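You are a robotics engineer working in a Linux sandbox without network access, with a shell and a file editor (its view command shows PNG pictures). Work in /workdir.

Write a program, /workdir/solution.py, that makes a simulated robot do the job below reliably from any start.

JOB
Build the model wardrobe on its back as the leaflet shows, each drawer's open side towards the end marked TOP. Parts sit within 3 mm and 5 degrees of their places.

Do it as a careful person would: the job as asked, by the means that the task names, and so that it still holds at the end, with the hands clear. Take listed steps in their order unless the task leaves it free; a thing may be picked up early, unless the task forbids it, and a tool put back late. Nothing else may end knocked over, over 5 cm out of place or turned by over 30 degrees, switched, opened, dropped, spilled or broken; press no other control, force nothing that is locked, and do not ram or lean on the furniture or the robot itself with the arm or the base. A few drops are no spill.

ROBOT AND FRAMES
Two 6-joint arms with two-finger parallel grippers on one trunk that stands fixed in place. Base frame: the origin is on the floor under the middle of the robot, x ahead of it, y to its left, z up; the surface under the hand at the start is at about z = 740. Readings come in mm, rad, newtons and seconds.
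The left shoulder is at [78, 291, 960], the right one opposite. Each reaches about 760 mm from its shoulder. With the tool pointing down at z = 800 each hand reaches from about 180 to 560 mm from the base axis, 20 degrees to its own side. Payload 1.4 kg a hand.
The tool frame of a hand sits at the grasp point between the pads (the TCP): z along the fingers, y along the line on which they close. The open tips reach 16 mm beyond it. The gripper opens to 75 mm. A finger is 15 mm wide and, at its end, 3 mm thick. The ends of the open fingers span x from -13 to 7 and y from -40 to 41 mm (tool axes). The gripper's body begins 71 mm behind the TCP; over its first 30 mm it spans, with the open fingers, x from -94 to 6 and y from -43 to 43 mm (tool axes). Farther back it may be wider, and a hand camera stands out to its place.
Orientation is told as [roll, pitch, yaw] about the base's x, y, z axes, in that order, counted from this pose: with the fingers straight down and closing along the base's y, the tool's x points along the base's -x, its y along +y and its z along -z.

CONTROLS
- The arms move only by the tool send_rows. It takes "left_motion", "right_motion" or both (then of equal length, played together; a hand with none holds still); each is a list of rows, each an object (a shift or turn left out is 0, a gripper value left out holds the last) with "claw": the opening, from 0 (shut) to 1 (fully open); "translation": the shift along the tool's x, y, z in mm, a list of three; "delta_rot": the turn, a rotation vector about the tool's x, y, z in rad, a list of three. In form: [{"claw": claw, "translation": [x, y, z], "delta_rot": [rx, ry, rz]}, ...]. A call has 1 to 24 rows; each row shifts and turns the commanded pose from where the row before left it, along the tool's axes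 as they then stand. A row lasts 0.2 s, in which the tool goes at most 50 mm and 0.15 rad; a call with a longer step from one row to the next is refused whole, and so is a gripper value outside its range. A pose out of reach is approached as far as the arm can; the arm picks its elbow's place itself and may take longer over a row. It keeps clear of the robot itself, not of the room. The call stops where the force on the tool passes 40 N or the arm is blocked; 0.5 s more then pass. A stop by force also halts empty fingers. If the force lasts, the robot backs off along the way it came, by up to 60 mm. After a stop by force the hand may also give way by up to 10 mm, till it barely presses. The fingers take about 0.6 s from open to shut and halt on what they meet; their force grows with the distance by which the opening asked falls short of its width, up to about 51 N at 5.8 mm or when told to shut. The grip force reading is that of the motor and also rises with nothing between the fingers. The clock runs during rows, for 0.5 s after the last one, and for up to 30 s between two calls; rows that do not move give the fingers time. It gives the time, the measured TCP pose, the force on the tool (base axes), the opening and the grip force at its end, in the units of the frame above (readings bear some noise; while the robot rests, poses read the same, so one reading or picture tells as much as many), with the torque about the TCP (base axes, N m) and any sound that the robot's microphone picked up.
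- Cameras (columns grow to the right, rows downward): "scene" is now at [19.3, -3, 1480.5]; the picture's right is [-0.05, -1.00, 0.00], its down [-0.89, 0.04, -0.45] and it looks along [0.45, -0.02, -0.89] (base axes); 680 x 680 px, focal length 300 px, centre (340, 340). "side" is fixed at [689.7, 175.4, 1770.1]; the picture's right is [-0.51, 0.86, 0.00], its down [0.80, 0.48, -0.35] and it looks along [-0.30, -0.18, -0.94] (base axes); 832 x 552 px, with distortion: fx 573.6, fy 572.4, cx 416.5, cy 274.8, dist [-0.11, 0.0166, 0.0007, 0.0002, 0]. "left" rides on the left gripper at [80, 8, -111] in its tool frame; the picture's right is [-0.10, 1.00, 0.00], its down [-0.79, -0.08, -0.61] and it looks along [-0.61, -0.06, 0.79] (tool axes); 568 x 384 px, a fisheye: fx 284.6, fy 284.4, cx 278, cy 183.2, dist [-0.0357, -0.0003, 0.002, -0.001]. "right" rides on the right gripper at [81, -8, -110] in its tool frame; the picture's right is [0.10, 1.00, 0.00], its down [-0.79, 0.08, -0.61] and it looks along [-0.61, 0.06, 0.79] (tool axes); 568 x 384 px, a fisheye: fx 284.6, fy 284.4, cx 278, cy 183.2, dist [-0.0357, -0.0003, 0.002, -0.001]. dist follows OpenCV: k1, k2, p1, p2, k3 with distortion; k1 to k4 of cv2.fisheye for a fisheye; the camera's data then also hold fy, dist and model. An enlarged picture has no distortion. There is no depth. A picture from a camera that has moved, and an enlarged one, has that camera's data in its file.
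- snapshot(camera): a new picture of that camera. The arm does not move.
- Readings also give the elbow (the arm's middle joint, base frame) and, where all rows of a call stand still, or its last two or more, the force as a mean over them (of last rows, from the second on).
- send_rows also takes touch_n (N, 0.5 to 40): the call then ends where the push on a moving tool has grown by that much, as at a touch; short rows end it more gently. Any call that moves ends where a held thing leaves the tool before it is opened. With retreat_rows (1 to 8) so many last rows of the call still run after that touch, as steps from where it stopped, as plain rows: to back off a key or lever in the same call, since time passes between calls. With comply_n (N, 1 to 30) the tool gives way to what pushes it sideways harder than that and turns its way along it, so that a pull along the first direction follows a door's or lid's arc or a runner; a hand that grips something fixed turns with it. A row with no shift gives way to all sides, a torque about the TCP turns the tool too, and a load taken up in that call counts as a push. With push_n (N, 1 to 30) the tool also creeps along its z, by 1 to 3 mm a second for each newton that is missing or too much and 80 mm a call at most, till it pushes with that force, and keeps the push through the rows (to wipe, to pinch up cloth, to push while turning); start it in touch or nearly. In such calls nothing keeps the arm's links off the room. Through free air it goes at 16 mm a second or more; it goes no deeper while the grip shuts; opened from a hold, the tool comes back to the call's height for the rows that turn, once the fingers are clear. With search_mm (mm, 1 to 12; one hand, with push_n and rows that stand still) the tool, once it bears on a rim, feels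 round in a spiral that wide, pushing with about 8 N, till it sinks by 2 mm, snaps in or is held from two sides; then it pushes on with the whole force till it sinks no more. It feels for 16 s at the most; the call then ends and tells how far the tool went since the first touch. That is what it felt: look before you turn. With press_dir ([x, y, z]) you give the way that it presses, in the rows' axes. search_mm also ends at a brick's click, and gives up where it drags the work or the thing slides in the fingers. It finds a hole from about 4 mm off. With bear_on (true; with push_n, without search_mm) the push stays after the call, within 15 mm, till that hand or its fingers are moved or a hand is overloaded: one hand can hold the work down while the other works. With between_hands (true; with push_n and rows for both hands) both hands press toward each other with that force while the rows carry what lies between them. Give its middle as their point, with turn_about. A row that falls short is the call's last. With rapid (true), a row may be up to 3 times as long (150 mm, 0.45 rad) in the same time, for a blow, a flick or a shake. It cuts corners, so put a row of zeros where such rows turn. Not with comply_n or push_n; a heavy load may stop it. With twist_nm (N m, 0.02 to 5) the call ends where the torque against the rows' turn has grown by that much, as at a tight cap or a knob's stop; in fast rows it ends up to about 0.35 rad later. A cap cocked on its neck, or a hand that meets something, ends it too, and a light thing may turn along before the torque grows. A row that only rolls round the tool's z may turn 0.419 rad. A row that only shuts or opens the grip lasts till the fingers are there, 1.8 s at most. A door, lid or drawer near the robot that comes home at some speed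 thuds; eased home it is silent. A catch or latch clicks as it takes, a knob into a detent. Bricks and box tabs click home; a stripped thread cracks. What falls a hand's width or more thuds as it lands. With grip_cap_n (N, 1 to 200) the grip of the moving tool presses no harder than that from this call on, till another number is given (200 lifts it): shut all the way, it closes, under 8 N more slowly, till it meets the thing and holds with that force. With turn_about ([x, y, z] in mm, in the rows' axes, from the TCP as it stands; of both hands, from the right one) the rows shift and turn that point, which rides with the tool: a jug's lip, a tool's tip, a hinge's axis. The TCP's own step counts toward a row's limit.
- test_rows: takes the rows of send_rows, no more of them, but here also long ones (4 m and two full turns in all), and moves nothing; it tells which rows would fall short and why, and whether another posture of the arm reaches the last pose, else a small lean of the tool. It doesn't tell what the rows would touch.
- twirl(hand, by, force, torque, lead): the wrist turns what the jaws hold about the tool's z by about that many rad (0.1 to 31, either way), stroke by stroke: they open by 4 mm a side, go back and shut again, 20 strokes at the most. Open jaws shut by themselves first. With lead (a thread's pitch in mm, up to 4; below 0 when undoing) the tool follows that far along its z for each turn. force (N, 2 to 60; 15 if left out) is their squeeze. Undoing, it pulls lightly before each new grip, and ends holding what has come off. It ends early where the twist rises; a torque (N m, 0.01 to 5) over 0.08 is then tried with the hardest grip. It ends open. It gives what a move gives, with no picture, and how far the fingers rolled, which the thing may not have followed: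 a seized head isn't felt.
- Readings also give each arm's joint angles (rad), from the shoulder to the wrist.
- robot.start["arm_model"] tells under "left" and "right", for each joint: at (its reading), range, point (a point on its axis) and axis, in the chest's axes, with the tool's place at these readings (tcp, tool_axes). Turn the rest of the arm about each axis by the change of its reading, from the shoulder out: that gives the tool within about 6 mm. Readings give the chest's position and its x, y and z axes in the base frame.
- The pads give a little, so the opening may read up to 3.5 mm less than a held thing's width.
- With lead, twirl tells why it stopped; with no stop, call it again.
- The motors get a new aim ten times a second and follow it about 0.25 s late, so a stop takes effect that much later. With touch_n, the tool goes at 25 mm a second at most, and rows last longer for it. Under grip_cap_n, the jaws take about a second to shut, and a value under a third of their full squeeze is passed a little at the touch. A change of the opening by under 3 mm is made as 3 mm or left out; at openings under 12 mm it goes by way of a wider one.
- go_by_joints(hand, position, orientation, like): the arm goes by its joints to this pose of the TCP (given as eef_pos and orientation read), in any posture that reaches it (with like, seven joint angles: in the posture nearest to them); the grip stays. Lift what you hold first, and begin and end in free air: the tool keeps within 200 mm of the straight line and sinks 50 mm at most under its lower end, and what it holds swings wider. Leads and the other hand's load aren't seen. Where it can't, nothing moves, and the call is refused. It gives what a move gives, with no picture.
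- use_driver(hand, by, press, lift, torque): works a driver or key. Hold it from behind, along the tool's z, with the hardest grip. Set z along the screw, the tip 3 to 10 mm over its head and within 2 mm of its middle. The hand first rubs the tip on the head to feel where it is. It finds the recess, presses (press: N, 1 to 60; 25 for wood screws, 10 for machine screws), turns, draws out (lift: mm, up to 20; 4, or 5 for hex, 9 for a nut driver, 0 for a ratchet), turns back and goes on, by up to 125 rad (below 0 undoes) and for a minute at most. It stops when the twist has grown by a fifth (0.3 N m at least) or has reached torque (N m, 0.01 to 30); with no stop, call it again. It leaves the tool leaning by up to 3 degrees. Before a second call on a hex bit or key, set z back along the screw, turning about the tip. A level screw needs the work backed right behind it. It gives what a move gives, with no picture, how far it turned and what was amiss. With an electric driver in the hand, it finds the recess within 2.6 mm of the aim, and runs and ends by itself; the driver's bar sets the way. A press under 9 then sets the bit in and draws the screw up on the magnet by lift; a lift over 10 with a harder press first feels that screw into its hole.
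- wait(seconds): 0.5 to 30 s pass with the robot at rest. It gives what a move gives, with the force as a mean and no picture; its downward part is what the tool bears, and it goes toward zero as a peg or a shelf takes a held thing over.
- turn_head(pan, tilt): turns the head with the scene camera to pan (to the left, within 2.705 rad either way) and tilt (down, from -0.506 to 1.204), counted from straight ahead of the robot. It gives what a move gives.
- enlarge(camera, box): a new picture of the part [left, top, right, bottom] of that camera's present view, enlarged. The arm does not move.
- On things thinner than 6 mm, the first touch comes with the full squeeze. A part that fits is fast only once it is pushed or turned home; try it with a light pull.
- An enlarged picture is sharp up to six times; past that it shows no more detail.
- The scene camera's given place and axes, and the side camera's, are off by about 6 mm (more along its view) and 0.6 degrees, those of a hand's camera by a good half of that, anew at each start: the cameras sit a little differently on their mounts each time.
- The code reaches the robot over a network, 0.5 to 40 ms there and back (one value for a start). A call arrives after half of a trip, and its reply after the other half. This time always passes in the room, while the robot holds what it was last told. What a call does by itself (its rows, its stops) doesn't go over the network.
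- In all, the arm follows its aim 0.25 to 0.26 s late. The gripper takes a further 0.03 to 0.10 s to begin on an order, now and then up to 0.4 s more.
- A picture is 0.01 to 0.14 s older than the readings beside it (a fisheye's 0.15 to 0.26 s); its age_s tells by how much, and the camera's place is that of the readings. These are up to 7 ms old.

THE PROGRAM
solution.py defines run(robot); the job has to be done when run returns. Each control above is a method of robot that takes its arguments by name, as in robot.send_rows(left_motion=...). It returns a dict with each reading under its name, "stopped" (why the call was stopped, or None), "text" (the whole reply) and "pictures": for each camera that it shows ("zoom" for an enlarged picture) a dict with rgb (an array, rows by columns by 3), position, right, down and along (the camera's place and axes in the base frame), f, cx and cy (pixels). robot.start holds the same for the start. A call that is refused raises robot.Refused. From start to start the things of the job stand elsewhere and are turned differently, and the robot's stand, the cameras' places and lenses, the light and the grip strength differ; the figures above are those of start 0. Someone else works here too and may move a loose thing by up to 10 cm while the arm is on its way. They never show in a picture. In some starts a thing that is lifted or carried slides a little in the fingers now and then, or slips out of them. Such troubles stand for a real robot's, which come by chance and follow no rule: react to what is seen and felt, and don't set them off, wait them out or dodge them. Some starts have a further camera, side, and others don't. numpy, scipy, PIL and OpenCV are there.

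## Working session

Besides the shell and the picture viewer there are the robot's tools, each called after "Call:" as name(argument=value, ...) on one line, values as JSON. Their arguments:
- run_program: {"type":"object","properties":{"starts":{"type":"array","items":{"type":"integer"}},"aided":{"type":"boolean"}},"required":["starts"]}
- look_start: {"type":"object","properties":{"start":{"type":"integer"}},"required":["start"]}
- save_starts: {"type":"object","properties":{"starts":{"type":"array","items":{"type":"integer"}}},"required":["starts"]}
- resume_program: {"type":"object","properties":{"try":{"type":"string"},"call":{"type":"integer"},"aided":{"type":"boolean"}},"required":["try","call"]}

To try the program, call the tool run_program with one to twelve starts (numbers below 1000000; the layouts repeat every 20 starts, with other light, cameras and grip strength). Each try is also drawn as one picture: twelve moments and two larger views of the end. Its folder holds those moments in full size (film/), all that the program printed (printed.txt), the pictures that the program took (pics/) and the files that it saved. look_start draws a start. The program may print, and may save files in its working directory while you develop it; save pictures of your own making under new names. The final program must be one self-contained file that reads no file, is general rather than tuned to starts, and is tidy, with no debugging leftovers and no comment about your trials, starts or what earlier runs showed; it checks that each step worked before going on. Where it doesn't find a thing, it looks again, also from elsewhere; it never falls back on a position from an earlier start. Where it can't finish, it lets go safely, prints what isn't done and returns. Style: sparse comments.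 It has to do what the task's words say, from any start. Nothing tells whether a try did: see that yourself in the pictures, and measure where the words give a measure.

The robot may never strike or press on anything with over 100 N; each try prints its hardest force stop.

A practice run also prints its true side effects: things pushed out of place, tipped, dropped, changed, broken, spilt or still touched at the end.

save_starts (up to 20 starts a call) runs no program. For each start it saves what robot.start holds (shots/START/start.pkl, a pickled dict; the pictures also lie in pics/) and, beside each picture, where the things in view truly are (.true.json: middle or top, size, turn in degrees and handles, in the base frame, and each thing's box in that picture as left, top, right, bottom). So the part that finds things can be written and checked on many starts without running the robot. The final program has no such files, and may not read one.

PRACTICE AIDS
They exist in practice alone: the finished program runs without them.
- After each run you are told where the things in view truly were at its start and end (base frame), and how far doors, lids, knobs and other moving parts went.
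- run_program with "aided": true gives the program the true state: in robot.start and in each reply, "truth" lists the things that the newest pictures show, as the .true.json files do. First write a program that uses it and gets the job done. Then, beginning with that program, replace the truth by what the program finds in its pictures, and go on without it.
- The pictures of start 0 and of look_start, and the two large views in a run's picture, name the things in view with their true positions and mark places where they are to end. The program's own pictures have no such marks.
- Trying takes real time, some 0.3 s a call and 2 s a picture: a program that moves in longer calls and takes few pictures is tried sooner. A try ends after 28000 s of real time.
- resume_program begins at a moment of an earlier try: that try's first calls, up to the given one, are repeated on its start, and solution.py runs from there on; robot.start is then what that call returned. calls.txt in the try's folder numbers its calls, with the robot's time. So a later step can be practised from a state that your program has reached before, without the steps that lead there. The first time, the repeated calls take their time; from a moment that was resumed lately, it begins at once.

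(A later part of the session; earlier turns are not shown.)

```bash
cd /workdir; cat src/g_plan.py src/e_arm.py
```

```text
# ---------------------------------------------------------------- grips and routes

CRUISE = TABLE + 106
WIDE, NARROW = 19, 11
Grip = collections.namedtuple("Grip", "arm tool width cost")


def opening(width, slack):
    return round(min(width + slack, OPEN))


def slack_for(part):
    return NARROW if part.freedom is FALLEN else WIDE


def leaned(tip, width, cost, leans):
    """Holds that have the fingertips at the frame tip, close along its y and come from its z."""
    found = []
    for turn, lean in itertools.product((0, np.pi), leans):
        tool = pose(r=(0, 0, turn)) @ pose(r=(0, lean * DEG, 0)) @ DOWN
        ends = apply(tool, [(-4.5, 0, 16), (7, 0, 16), (-1, 0, 9)])
        tool[:3, 3] = -np.r_[ends[2, :2], ends[:2, 2].min()]
        found.append((tip @ tool, width, cost + (lean / 14) ** 2))
    return found


@functools.cache
def holds(name):
    """Tool poses in a part's frame by which it can be put in, each with the width gripped and a cost."""
    length, width, height = np.diff(SHAPES[name].hull, axis=0)[0]
    if name == "drawer":
        ways = [(flat(0, 0, height - 11.5, turn * ACROSS), 31.8 if turn else 7.5, 3.0 * turn) for turn in (0, 1)]
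    elif name == "door":
        ways = [(flat(0, -14.9, height - 11.5), 7.5, 0.0)]
    else:
        tip = -3 if name == "rail" else height - (28 if height > 60 else 24)
        ways = [(flat(u, 0, tip), width, abs(u) / 18) for u in (0, -10, 10, -25, 25, -45, 45) if abs(u) < length / 4]
    return [hold for way in ways for hold in leaned(*way, range(-60, 61, 10))]


@functools.cache
def spare_holds(name):
    """Holds from every side, for a part that has fallen."""
    (middle, half), axes, found = block(name), np.eye(3), []
    for run, shut, way in itertools.permutations(range(3)):
        if half[shut] < 35 and (name, shut) != ("drawer", 1):
            depths = (18, 10) if half[way] > 9 else (2 * half[way] - 0.8, 2 * half[way] - 2)
            places = np.unique(np.linspace(-1, 1, 9) * max(half[run] - 10, 0))
            for sign, u, k in itertools.product((-1, 1), places, (0, 1)):
                tip = pose(middle + u * axes[run] + sign * (half[way] - depths[k]) * axes[way])
                tip[:3, :3] = np.c_[np.cross(axes[shut], sign * axes[way]), axes[shut], sign * axes[way]]
                found += leaned(tip, 2 * half[shut], 1.5 * k + abs(u) / 25, range(-40, 41, 20))
    return found


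def stance(part, tool):
    """How the part lies on level ground with the tool on top."""
    under = np.argmax(np.abs(tool[:3, 2]) * [1, 1, 1.9])
    down = np.eye(3)[under] * np.sign(tool[under, 2])
    T = pose(r=np.cross(UP, down) * ACROSS + [np.pi * (down[2] > 0), 0, 0])
    return shifted(T, -UP * apply(T, part.shape.hull)[:, 2].min())


def lifted(tool, lowest):
    """The tool raised until what lies lowest below it is at cruising height."""
    return shifted(tool, UP * max(CRUISE - lowest, 0))


def strain(arm, *tools):
    """A cost for coming near the joints' limits."""
    room = min(arm.linkage.room(T) for T in tools)
    return np.inf if room < 0.1 else 12 * max(0.35 - room, 0)


def strain_at(grip, where, tilted=None):
    tool = where @ grip.tool
    return strain(grip.arm, tool, lifted(tool if tilted is None else tilted @ grip.tool, where[2, 3]))


def sweep(arm, A, B, early=0.0):
    """Poses from A to B that swing the wrist round the shoulder and turn the tool about the vertical."""
    link = arm.linkage
    a, b = link.angles(A), link.angles(B)
    D = B[:3, :3] @ A[:3, :3].T
    guess = b[0] + b[5] - a[0] - a[5]
    turn = guess + wrap(np.arctan2(D[1, 0] - D[0, 1], D[0, 0] + D[1, 1]) - guess)
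    ends = [apply(T, link.wrist) - link.base for T in (A, B)]
    polar = np.array([(np.hypot(x, y), np.arctan2(y, x), z) for x, y, z in ends])
    count = int(max(np.linalg.norm(ends[1] - ends[0]) / 28, abs(turn) / 0.09, np.linalg.norm(rotvec(D)) / 0.09)) + 2
    path = []
    for s in ease(count):
        t = s + early * s * (1 - s)
        T = flat(0, 0, 0, turn * t) @ blend(A, flat(0, 0, 0, -turn) @ B, t)
        radius, swing, z = polar[0] + s * (polar[1] - polar[0])
        T[:3, 3] = link.base + [radius * np.cos(swing), radius * np.sin(swing), z] - T[:3, :3] @ link.wrist
        path.append(T)
    return path


class Planner:
    def __init__(self, bench):
        self.bench = bench

    def room_for(self, grip, part, where, slack):
        """How clear the open hand is of everything when it holds the part at where."""
        points, margins = hand_skin(opening(grip.width, slack))
        points = apply(where @ grip.tool, points)
        ghost = Frame(where, shape=part.shape)
        free = clearance(points, margins, self.bench.obstacles(part), 6)
        return min(free, 4 + clearance(points, margins - 3, [ghost]), (points[:, 2] - margins).min() - TABLE + 4)

    def grips(self, part, places, slack, among=None):
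        """The grips that work at one of the places, cheapest first, each with its best place."""
        among = among or [Grip(arm, *hold) for arm in self.bench.arms for hold in holds(part.name)]
        rated = [(grip.cost + strain_at(grip, *where), k, j) for k, grip in enumerate(among) for j, where in enumerate(places)]
        found = []
        for cost, k, j in sorted(r for r in rated if r[0] < np.inf):
            grip = among[k]
            if sum(g.arm is grip.arm and g.tool[:3, 1] @ grip.tool[:3, 1] > 0.9 for g, _ in found) < 8:
                room = self.room_for(grip, part, places[j][0], slack)
                if room > 1:
                    found.append((grip._replace(cost=cost + (6 - room) / 2), places[j][0]))
        return sorted(found, key=lambda f: f[0].cost)

    def goals(self, part, place):
        """The poses in which the part may end, each with the pose in which it is tilted to go in."""
        back, dip = self.bench.back.world, np.sign(place[1, 3] - DIVIDER_Y) * (part.name in BETWEEN) * 15 / part.length
        ways = [place] + [place @ flat(0, 0, 0, np.pi)] * (part.name in REVERSIBLE)
        return [(back @ way, back @ moved(way, np.array([0, 0, 0, dip, 0, 0]))) for way in ways]

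    def direct(self, part, place):
        """The cheapest grip that takes the part from where it is to its place."""
        goals, best = self.goals(part, place), None
        every = [Grip(arm, *hold) for arm in self.bench.arms for hold in holds(part.name)]
        rated = [(g.cost + strain_at(g, part.world) + strain_at(g, *goal), k, j)
                 for k, g in enumerate(every) for j, goal in enumerate(goals)]
        for cost, k, j in sorted(rated):
            if cost >= (best.cost if best else np.inf):
                break
            grip = every[k]
            room = min(self.room_for(grip, part, part.world, slack_for(part)),
                       self.room_for(grip, part, goals[j][0], NARROW))
            if room > 1 and (best is None or cost + (6 - room) / 2 < best.cost):
                best = grip._replace(cost=cost + (6 - room) / 2)
        return best

    def rests(self, part, lying):
        """Sets of spots where the part might stand while the grip on it is changed: the back panel, then the table."""
        back, yaws = self.bench.back.world, np.arange(0, 360, 15) * DEG
        if part.name in WALLS and lying[2, 2] > 0.5:
            spots = [flat(x, y, DECK, a) for x in (-40, 0, 40) for y in (-40, 10, 50) for a in yaws]
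            feet = [apply(T, [(s * part.length / 2, 0, 0) for s in (-0.6, 0.6)]) for T in spots]
            yield [back @ T for T, ends in zip(spots, feet)
                   if np.abs(ends[:, :2]).max() < 98 and np.abs(ends[:, 1] - DIVIDER_Y).min() > 12]
        spots = [flat(x, y, TABLE, a) @ lying for x in (255, 295, 380, 460) for y in range(-470, 471, 45) for a in yaws[::2]]
        yield [T for T in spots if np.abs(apply(T, part.shape.hull)[:, 0] - 380).max() < 175]

    def via_rest(self, part, place, firsts):
        """The cheapest of the first grips with a spot from which a second grip reaches the place."""
        seconds = firsts if place is None else [g for g, _ in self.grips(part, self.goals(part, place), NARROW)]
        firsts, seconds, shell, best = few(firsts), few(seconds), skin([part.shape.hull], 12), None
        if not firsts or not seconds:
            return None
        for spots in self.rests(part, np.eye(4) if place is not None else stance(part, firsts[0].tool)):
            options = []
            for spot in spots:
                pair = [min((g.cost + strain_at(g, spot), k) for k, g in enumerate(gs)) for gs in (firsts, seconds)]
                options.append((pair[0][0] + pair[1][0], firsts[pair[0][1]], seconds[pair[1][1]], spot))
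            for cost, first, second, spot in sorted(options, key=lambda o: o[0]):
                if cost >= (best[0] if best else np.inf):
                    break
                others = self.bench.obstacles(part, *[self.bench.back] * int(apply(spot, shell)[:, 2].min() > TABLE + 5))
                space = clearance(apply(spot, shell), np.zeros(len(shell)), others, 30)
                if space > 10 and min(self.room_for(g, part, spot, WIDE) for g in (first, second)) > 3:
                    cost += (30 - space) / 10
                    best = min(best or (np.inf,), (cost, first, spot), key=lambda o: o[0])
            if best:
                return best

    def resting_spot(self, part, place, grip):
        plan = place is not None and upright(grip) and self.via_rest(part, place, [grip]) or self.via_rest(part, None, [grip])
        if not plan:
            raise Trouble(f"there is no room to set the {part.name} down")
        return plan[2]

    def meetings(self, part, first, second):
        """Poses in mid-air in which the two hands, each on its own side, hold the part from above."""
        level = Rotation.align_vectors([-UP], [first.tool[:3, 2] + second.tool[:3, 2] + 1e-3])[0].as_rotvec()
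        shell = np.concatenate([skin([part.shape.hull], 99)] + [apply(g.tool, skin(WRIST, 99)) for g in (first, second)])
        wrists = [apply(g.tool, g.arm.linkage.wrist) * (1 if g.arm.side == "left" else -1) for g in (first, second)]
        for tilt, yaw in itertools.product((0, -20, -40, 20), range(0, 360, 15)):
            T = pose(r=(0, tilt * DEG, 0)) @ flat(0, 0, 0, yaw * DEG) @ pose(r=level)
            T[:3, 3] = -apply(T, (first.tool + second.tool)[:3, 3] / 2) * [1, 1, 0] + UP * (CRUISE + 15 - apply(T, shell)[:, 2].min())
            if T[1, :3] @ sum(wrists) > 110:
                yield from (shifted(T, (x, y, 0)) for x in (300, 370) for y in (0, -90, 90))

    def hand_over(self, part, place, grip):
        """The cheapest way to pass the part to the other hand, as the cost, that hand's grip and the part's pose."""
        other, goals = next(a for a in self.bench.arms if a is not grip.arm), self.goals(part, place)
        offers = [Grip(other, *hold) for hold in holds(part.name)]
        offers = [g._replace(cost=g.cost + min(6, *[strain_at(g, *goal) for goal in goals])) for g in offers]
        giver = [Frame(grip.tool, shape=hand_shape(opening(grip.width, slack))) for slack in (0, NARROW)]
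        best = None
        for offer in sorted(offers, key=lambda g: g.cost):
            if best and offer.cost >= best[0]:
                break
            points, margins = hand_skin(opening(offer.width, WIDE))
            points = apply(offer.tool, points)
            if clearance(points, margins, giver) > 4 and clearance(points, margins, [Frame(np.eye(4), shape=part.shape)]) > -3:
                for where in self.meetings(part, grip, offer):
                    tools = where @ offer.tool, shifted(where @ offer.tool, 65 * where[:3, 2])
                    cost = offer.cost + strain(other, *tools) + strain(grip.arm, where @ grip.tool, where @ grip.tool @ pose((0, 0, -60)))
                    if cost < (best[0] if best else np.inf):
                        best = cost, offer, where
        return best

    def rescue(self, part, place):
        """A grip on a fallen part with which it can be stood up or passed to the other hand."""
        spare = [Grip(arm, *hold) for arm in self.bench.arms for hold in spare_holds(part.name) + holds(part.name)]
        spare = [g for g in spare if (part.world @ g.tool)[2, 2] < -0.45]
        best = None
        for grip, _ in spare and self.grips(part, [[part.world]], NARROW, spare):
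            if best and grip.cost + 3 >= best.cost:
                break
            plan = upright(grip) and self.via_rest(part, None, [grip._replace(cost=0)]) or self.hand_over(part, place, grip)
            if plan and (not best or grip.cost + plan[0] < best.cost):
                best = grip._replace(cost=grip.cost + plan[0])
        return best

    def first_grip(self, part, place):
        direct = self.direct(part, place)
        if direct and direct.cost < 9:
            return direct
        staged = self.via_rest(part, place, [g for g, _ in self.grips(part, [[part.world]], slack_for(part))])
        if staged and (not direct or staged[0] + 5 < direct.cost):
            return staged[1]._replace(cost=staged[0] + 5)
        return direct or self.rescue(part, place)

    def route(self, arm, goal):
        """A path up, across and down that keeps the hand and its load clear."""
        start, part = arm.hand.local, arm.held
        points, margins = hand_skin(round(arm.gap))
        if part:
            shell = apply(part.local, skin([part.shape.hull], 15))
            points, margins = np.r_[points, shell], np.r_[margins, np.full(len(shell), 9.0)]
        others, best = self.bench.obstacles(part) + self.bench.limbs(arm), None
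        ends = [lifted(T, apply(T, points)[:, 2].min()) for T in (start, goal)]
        for rise, early in itertools.product(((0, 0), (70, 0), (0, 70), (70, 70)), (0, -1, 1)):
            A, B = (shifted(T, UP * h) for T, h in zip(ends, rise))
            across = sweep(arm, A, B, early)
            reach = min(arm.linkage.room(T) for T in [A] + across)
            free = min(clearance(apply(T, points), margins, others, 3) for T in across[:-1])
            worth = min(free, 100 * reach + 5)
            if best is None or worth > best[0]:
                best = worth, [start] + straight(start, A) + across + straight(B, goal)
            if worth >= 3:
                break
        if best[0] < -6:
            raise Trouble("there is no clear way for the hand")
        return best[1]


def upright(grip):
    """Whether the part can be stood up in this grip."""
    return grip.tool[2, 2] < -0.45 and abs(grip.tool[2, 1]) < 0.3


def few(grips):
    """The three cheapest grips of each hand and way round."""
    kept = []
    for grip in grips:
        if sum(g.arm is grip.arm and g.tool[:3, 1] @ grip.tool[:3, 1] > 0.9 for g in kept) < 3:
            kept.append(grip)
    return kept


class Trouble(Exception):
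    """A step did not go as meant."""


class Drift:
    """Gaussian process for how the true tool pose departs from the motors' reading."""

    NOISE = np.diag(sigma(0.8, 0.17) ** 2)

    def __init__(self, linkage):
        self.linkage, self.marks, self.errors = linkage, [], []

    def describe(self, T):
        q = self.linkage.angles(T)
        J = self.linkage.jacobian(q)
        weight = T[:3, :3] @ [-35, 0, -110]
        levers = J[2] + np.cross(J[3:].T, weight)[:, 2]
        sag = -J * levers * [0, 1 / 400, 1 / 300, 1 / 100, 1 / 100, 1 / 100] * DEG
        world = np.eye(6)
        world[:3, 3:] = np.cross(np.eye(3), T[:3, 3] - [0, 0, 1480]).T
        tool = np.kron(np.eye(2), T[:3, :3])
        return q, J * 0.4 * DEG, np.c_[J * 1.3 * DEG, 1.5 * sag, world * sigma(6, 0.5), tool * sigma(1.5, 0.4)]

    @staticmethod
    def kernel(marks, others):
        q, J, F = map(np.array, zip(*marks))
        p, K, G = map(np.array, zip(*others))
        near = np.exp(-0.5 * (((q[:, None] - p) / [0.6, 0.6, 0.6, 0.6, 0.6, 1.2]) ** 2).sum(2))
        return np.vstack(F) @ np.vstack(G).T + np.vstack(J) @ np.vstack(K).T * np.kron(near, np.ones((6, 6)))

    def learn(self, read, true):
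        mark = self.describe(read)
        keep = [k for k, old in enumerate(self.marks) if np.abs(old[0] - mark[0]).max() > 0.12][-60:]
        self.marks = [self.marks[k] for k in keep] + [mark]
        self.errors = [self.errors[k] for k in keep] + [offset(read, true)]
        self.inverse = np.linalg.inv(self.kernel(self.marks, self.marks) + np.kron(np.eye(len(self.marks)), self.NOISE))

    def predict(self, read):
        """The expected error and its standard deviations."""
        mark = [self.describe(read)]
        mean, cov = np.zeros(6), self.kernel(mark, mark) + self.NOISE
        if self.marks:
            link = self.kernel(mark, self.marks)
            gain = link @ self.inverse
            mean, cov = gain @ np.concatenate(self.errors), cov - gain @ link.T
        return mean, np.sqrt(np.diag(cov))


# How far each joint jumps when it breaks away from friction.
JUMP = np.array([1.0, 3, 5, 6, 3, 3]) * 1e-3


class Lag:
    """Kalman filter for how far each joint trails its command: a friction band and a sag."""

    NOISE = (np.array([1.2, 3.5, 5, 5, 2.5, 2.5]) * 1e-3) ** 2
    SPREAD = (np.array([(0.7, 1), (3, 4), (3.5, 6), (2, 5), (1.5, 3.5), (1.5, 1.5)]) * 1e-3) ** 2
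    USUAL = np.array([(2.8, 0), (12.7, -1.5), (6, -2.5), (4, 0), (5.4, 0), (4.5, 0)]) * 1e-3

    def __init__(self):
        self.mean, self.cov = self.USUAL.copy(), self.SPREAD[:, None] * np.eye(2)

    def fade(self, step):
        keep = 0.995 * np.exp(-np.linalg.norm(step[1:5]))
        self.mean = self.USUAL + keep * (self.mean - self.USUAL)
        self.cov = keep ** 2 * self.cov + (1 - keep ** 2) * self.SPREAD[:, None] * np.eye(2)

    def learn(self, step, lag):
        for j in np.flatnonzero(np.abs(step) > 0.8 * JUMP + 0.8e-3):
            h = np.array([np.sign(step[j]), 1.0])
            gain = self.cov[j] @ h / (h @ self.cov[j] @ h + self.NOISE[j])
            self.mean[j] += gain * np.clip(lag[j] - h @ self.mean[j], -0.015, 0.015)
            self.cov[j] -= np.outer(gain, h @ self.cov[j])
        self.mean = np.clip(self.mean, [0, -0.015], [0.02, 0.015])

    def lead(self, way):
        return self.mean[:, 0] * way + self.mean[:, 1]


def fewest_joints(slopes, miss):
    """The step that best takes out a miss, given that each joint that moves adds its own jump."""
    noise, best = (slopes ** 2).sum(0) * JUMP ** 2 / 2, None
    for use in np.array(list(itertools.product((0, 1), repeat=6)))[1:]:
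        A = slopes * use
        step = np.linalg.solve(A.T @ A + np.eye(6) / 0.015 ** 2, A.T @ miss) * use
        cost = ((A @ step - miss) ** 2).sum() + noise @ use + step @ step / 0.015 ** 2
        if best is None or cost < best[0]:
            best = cost, step
    return np.clip(best[1], -0.03, 0.03)


class Arm:
    """One arm, moved by the poses that its tool is truly to take."""

    def __init__(self, robot, side):
        self.robot, self.side = robot, side
        self.linkage = linkage = Linkage(robot.start, side)
        self.drift, self.lag = Drift(linkage), Lag()
        self.command = tool_pose(robot.start, side)
        self.hand = Frame(self.command)
        self.eye = Frame(inv(self.command) @ camera_pose(robot.start["pictures"][side]), self.hand)
        self.links = [Frame(np.eye(4), shape=Shape(boxes, drawn=False)) for _, boxes in LINKS]
        self.sighting = self.command, np.zeros(6)
        self.held, self.held_width, self.shut = None, 0.0, False
        self.calibrated = self.warm = self.parked = False
        self.note(robot.start)

    def note(self, reply):
        self.read, self.gap = tool_pose(reply, self.side), reply[self.side + "_finger_gap"]
        self.force = np.array(reply[self.side + "_ft_force"])
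        self.hand.local, self.hand.shape = self.truth(self.read), hand_shape(round(self.gap))
        for link, (bend, _), T in zip(self.links, LINKS, self.linkage.frames(self.linkage.angles(self.hand.local))[1:]):
            link.local = T @ bend

    def truth(self, read):
        where, rest = self.sighting
        away = np.linalg.norm(offset(where, read) / sigma(80, 30))
        return moved(read, self.drift.predict(read)[0] + rest * np.exp(-away ** 2))

    def motor(self, true):
        read = true
        for _ in range(3):
            read = moved(read, offset(self.truth(read), true))
        return read

    def sighted(self, learn):
        """Take the hand's present pose as seen by its camera."""
        if learn:
            self.drift.learn(self.read, self.hand.local)
        self.sighting = self.read, offset(self.read, self.hand.local) - self.drift.predict(self.read)[0]

    def send(self, poses, gap=None, rest=2):
        rows, commands = [], [self.command]
        for T in poses:
            count = int(np.linalg.norm(offset(commands[-1], T).reshape(2, 3) / [[45], [0.13]], axis=1).max()) + 1
            for left in range(count, 0, -1):
                step = twist(inv(commands[-1]) @ blend(commands[-1], T, 1 / left))
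                shift, turn = step[:3].round(1), step[3:].round(3)
                commands.append(commands[-1] @ pose(shift, turn))
                rows.append({"translation": shift.tolist(), "delta_rot": turn.tolist()})
        rows += [{"translation": [0, 0, 0]} for _ in range(rest)]
        if gap is not None:
            rows[0]["claw"], self.shut = gap / OPEN, gap == 0
        for k in range(0, len(rows), 24):
            try:
                reply = self.robot.send_rows(**{self.side + "_motion": rows[k:k + 24]})
            except self.robot.Refused as refusal:
                raise Trouble(f"the {self.side} arm's move was refused: {refusal}") from refusal
            self.note(reply)
            self.command = self.read if reply["stopped"] else commands[:k + 25][-1]
            if reply["stopped"]:
                raise Trouble(f"the {self.side} arm {reply['stopped']}")

    def grasps(self):
        return self.gap > max(self.held_width - 4.5, 1.0)

    def grip(self, gap):
        self.send([], gap, rest=5)

    def led(self, T, lead):
        return moved(T, self.linkage.jacobian(self.linkage.angles(T)) @ lead)

    def drive(self, poses, free, rest=2):
        """Send poses and tell how far the joints went; in free air that shows how they trail."""
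        before = self.linkage.angles(self.read)
        self.send(poses, rest=rest)
        if self.held and not self.grasps():
            raise Trouble(f"the {self.held.name} slipped from the fingers")
        after = self.linkage.angles(self.read)
        self.lag.fade(after - before)
        if free:
            self.lag.learn(after - before, self.linkage.angles(self.command) - after)
        return after - before

    def aim(self, true):
        """The reading for a true pose, and the lead with which friction leaves the joints there."""
        target = self.motor(true)
        if self.linkage.room(target) < -0.2:
            raise Trouble(f"the {self.side} arm can't reach that far")
        way = (self.linkage.angles(target) - self.linkage.angles(self.read)) / 1.2e-3
        return target, self.lag.lead(np.clip(way, -1, 1))

    def line(self, true, pace=12.0, free=True):
        """Go straight to a pose, at about pace millimetres a row."""
        target, lead = self.aim(true)
        self.drive([self.led(T, lead) for T in straight(self.read, target, pace)], free)
        dev.moved(self, target)  # dev

    def slide(self, true, pace):
        """Go to a pose without easing the push on what the tool touches."""
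        self.drive(straight(self.command, self.led(*self.aim(true)), pace), False)

    def trim(self, true, weigh, free=True, rounds=7):
        """Nudge a few joints at a time until the reading's errors, as weigh scales them, are under 1."""
        target, stuck = self.motor(true), np.zeros(6)
        for _ in range(rounds):
            miss = weigh @ offset(self.read, target)
            if np.abs(miss).max() < 1:
                break
            now, command = self.linkage.angles(self.read), self.linkage.angles(self.command)
            J = self.linkage.jacobian(now)
            step = fewest_joints(weigh @ J, miss)
            way = np.sign(step)
            lead = step + self.lag.lead(way)
            lead = np.where(way * stuck > 0, way * np.maximum(way * lead, way * (command - now) + 0.8 * JUMP), lead)
            change = np.clip(now + lead - command, -0.05, 0.05) * (free | (way != 0))
            went = self.drive([moved(self.command, J @ change)], free, rest=1)
            stuck = way * (went * way < 0.8 * JUMP + 0.8e-3)
        dev.moved(self, target)  # dev

    def follow(self, path):
        first, last = offset(path[0], self.read), offset(path[-1], self.motor(path[-1]))
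        poses = [moved(T, first + s * (last - first)) for T, s in zip(path, np.linspace(0, 1, len(path)))]
        self.drive(poses[1:], False, rest=3)

    def relax(self):
        self.send([self.led(self.read, self.lag.lead(0))])

    def view(self, wide=False):
        reply = self.robot.enlarge(camera=self.side, box=[70, 0, 490, 330] if wide else [110, 0, 450, 280])
        return View(reply["pictures"]["zoom"], self.eye)


def ease(count):
    s = np.arange(1, count + 1) / count
    return (s + s * s * (3 - 2 * s)) / 2


def straight(A, B, pace=22.0):
    return [blend(A, B, s) for s in ease(int(np.linalg.norm(offset(A, B) * np.repeat([1, 150], 3)) / pace) + 1)]


def within_reach(arm, T, room=0.08):
    """The pose, drawn toward the shoulder if it is too far out."""
    inward = (arm.linkage.base - T[:3, 3]) * [1, 1, 0]
    nearer = (shifted(T, inward * s) for s in np.linspace(0, 0.4, 41))
    return next((S for S in nearer if arm.linkage.room(S) > room), T)
```

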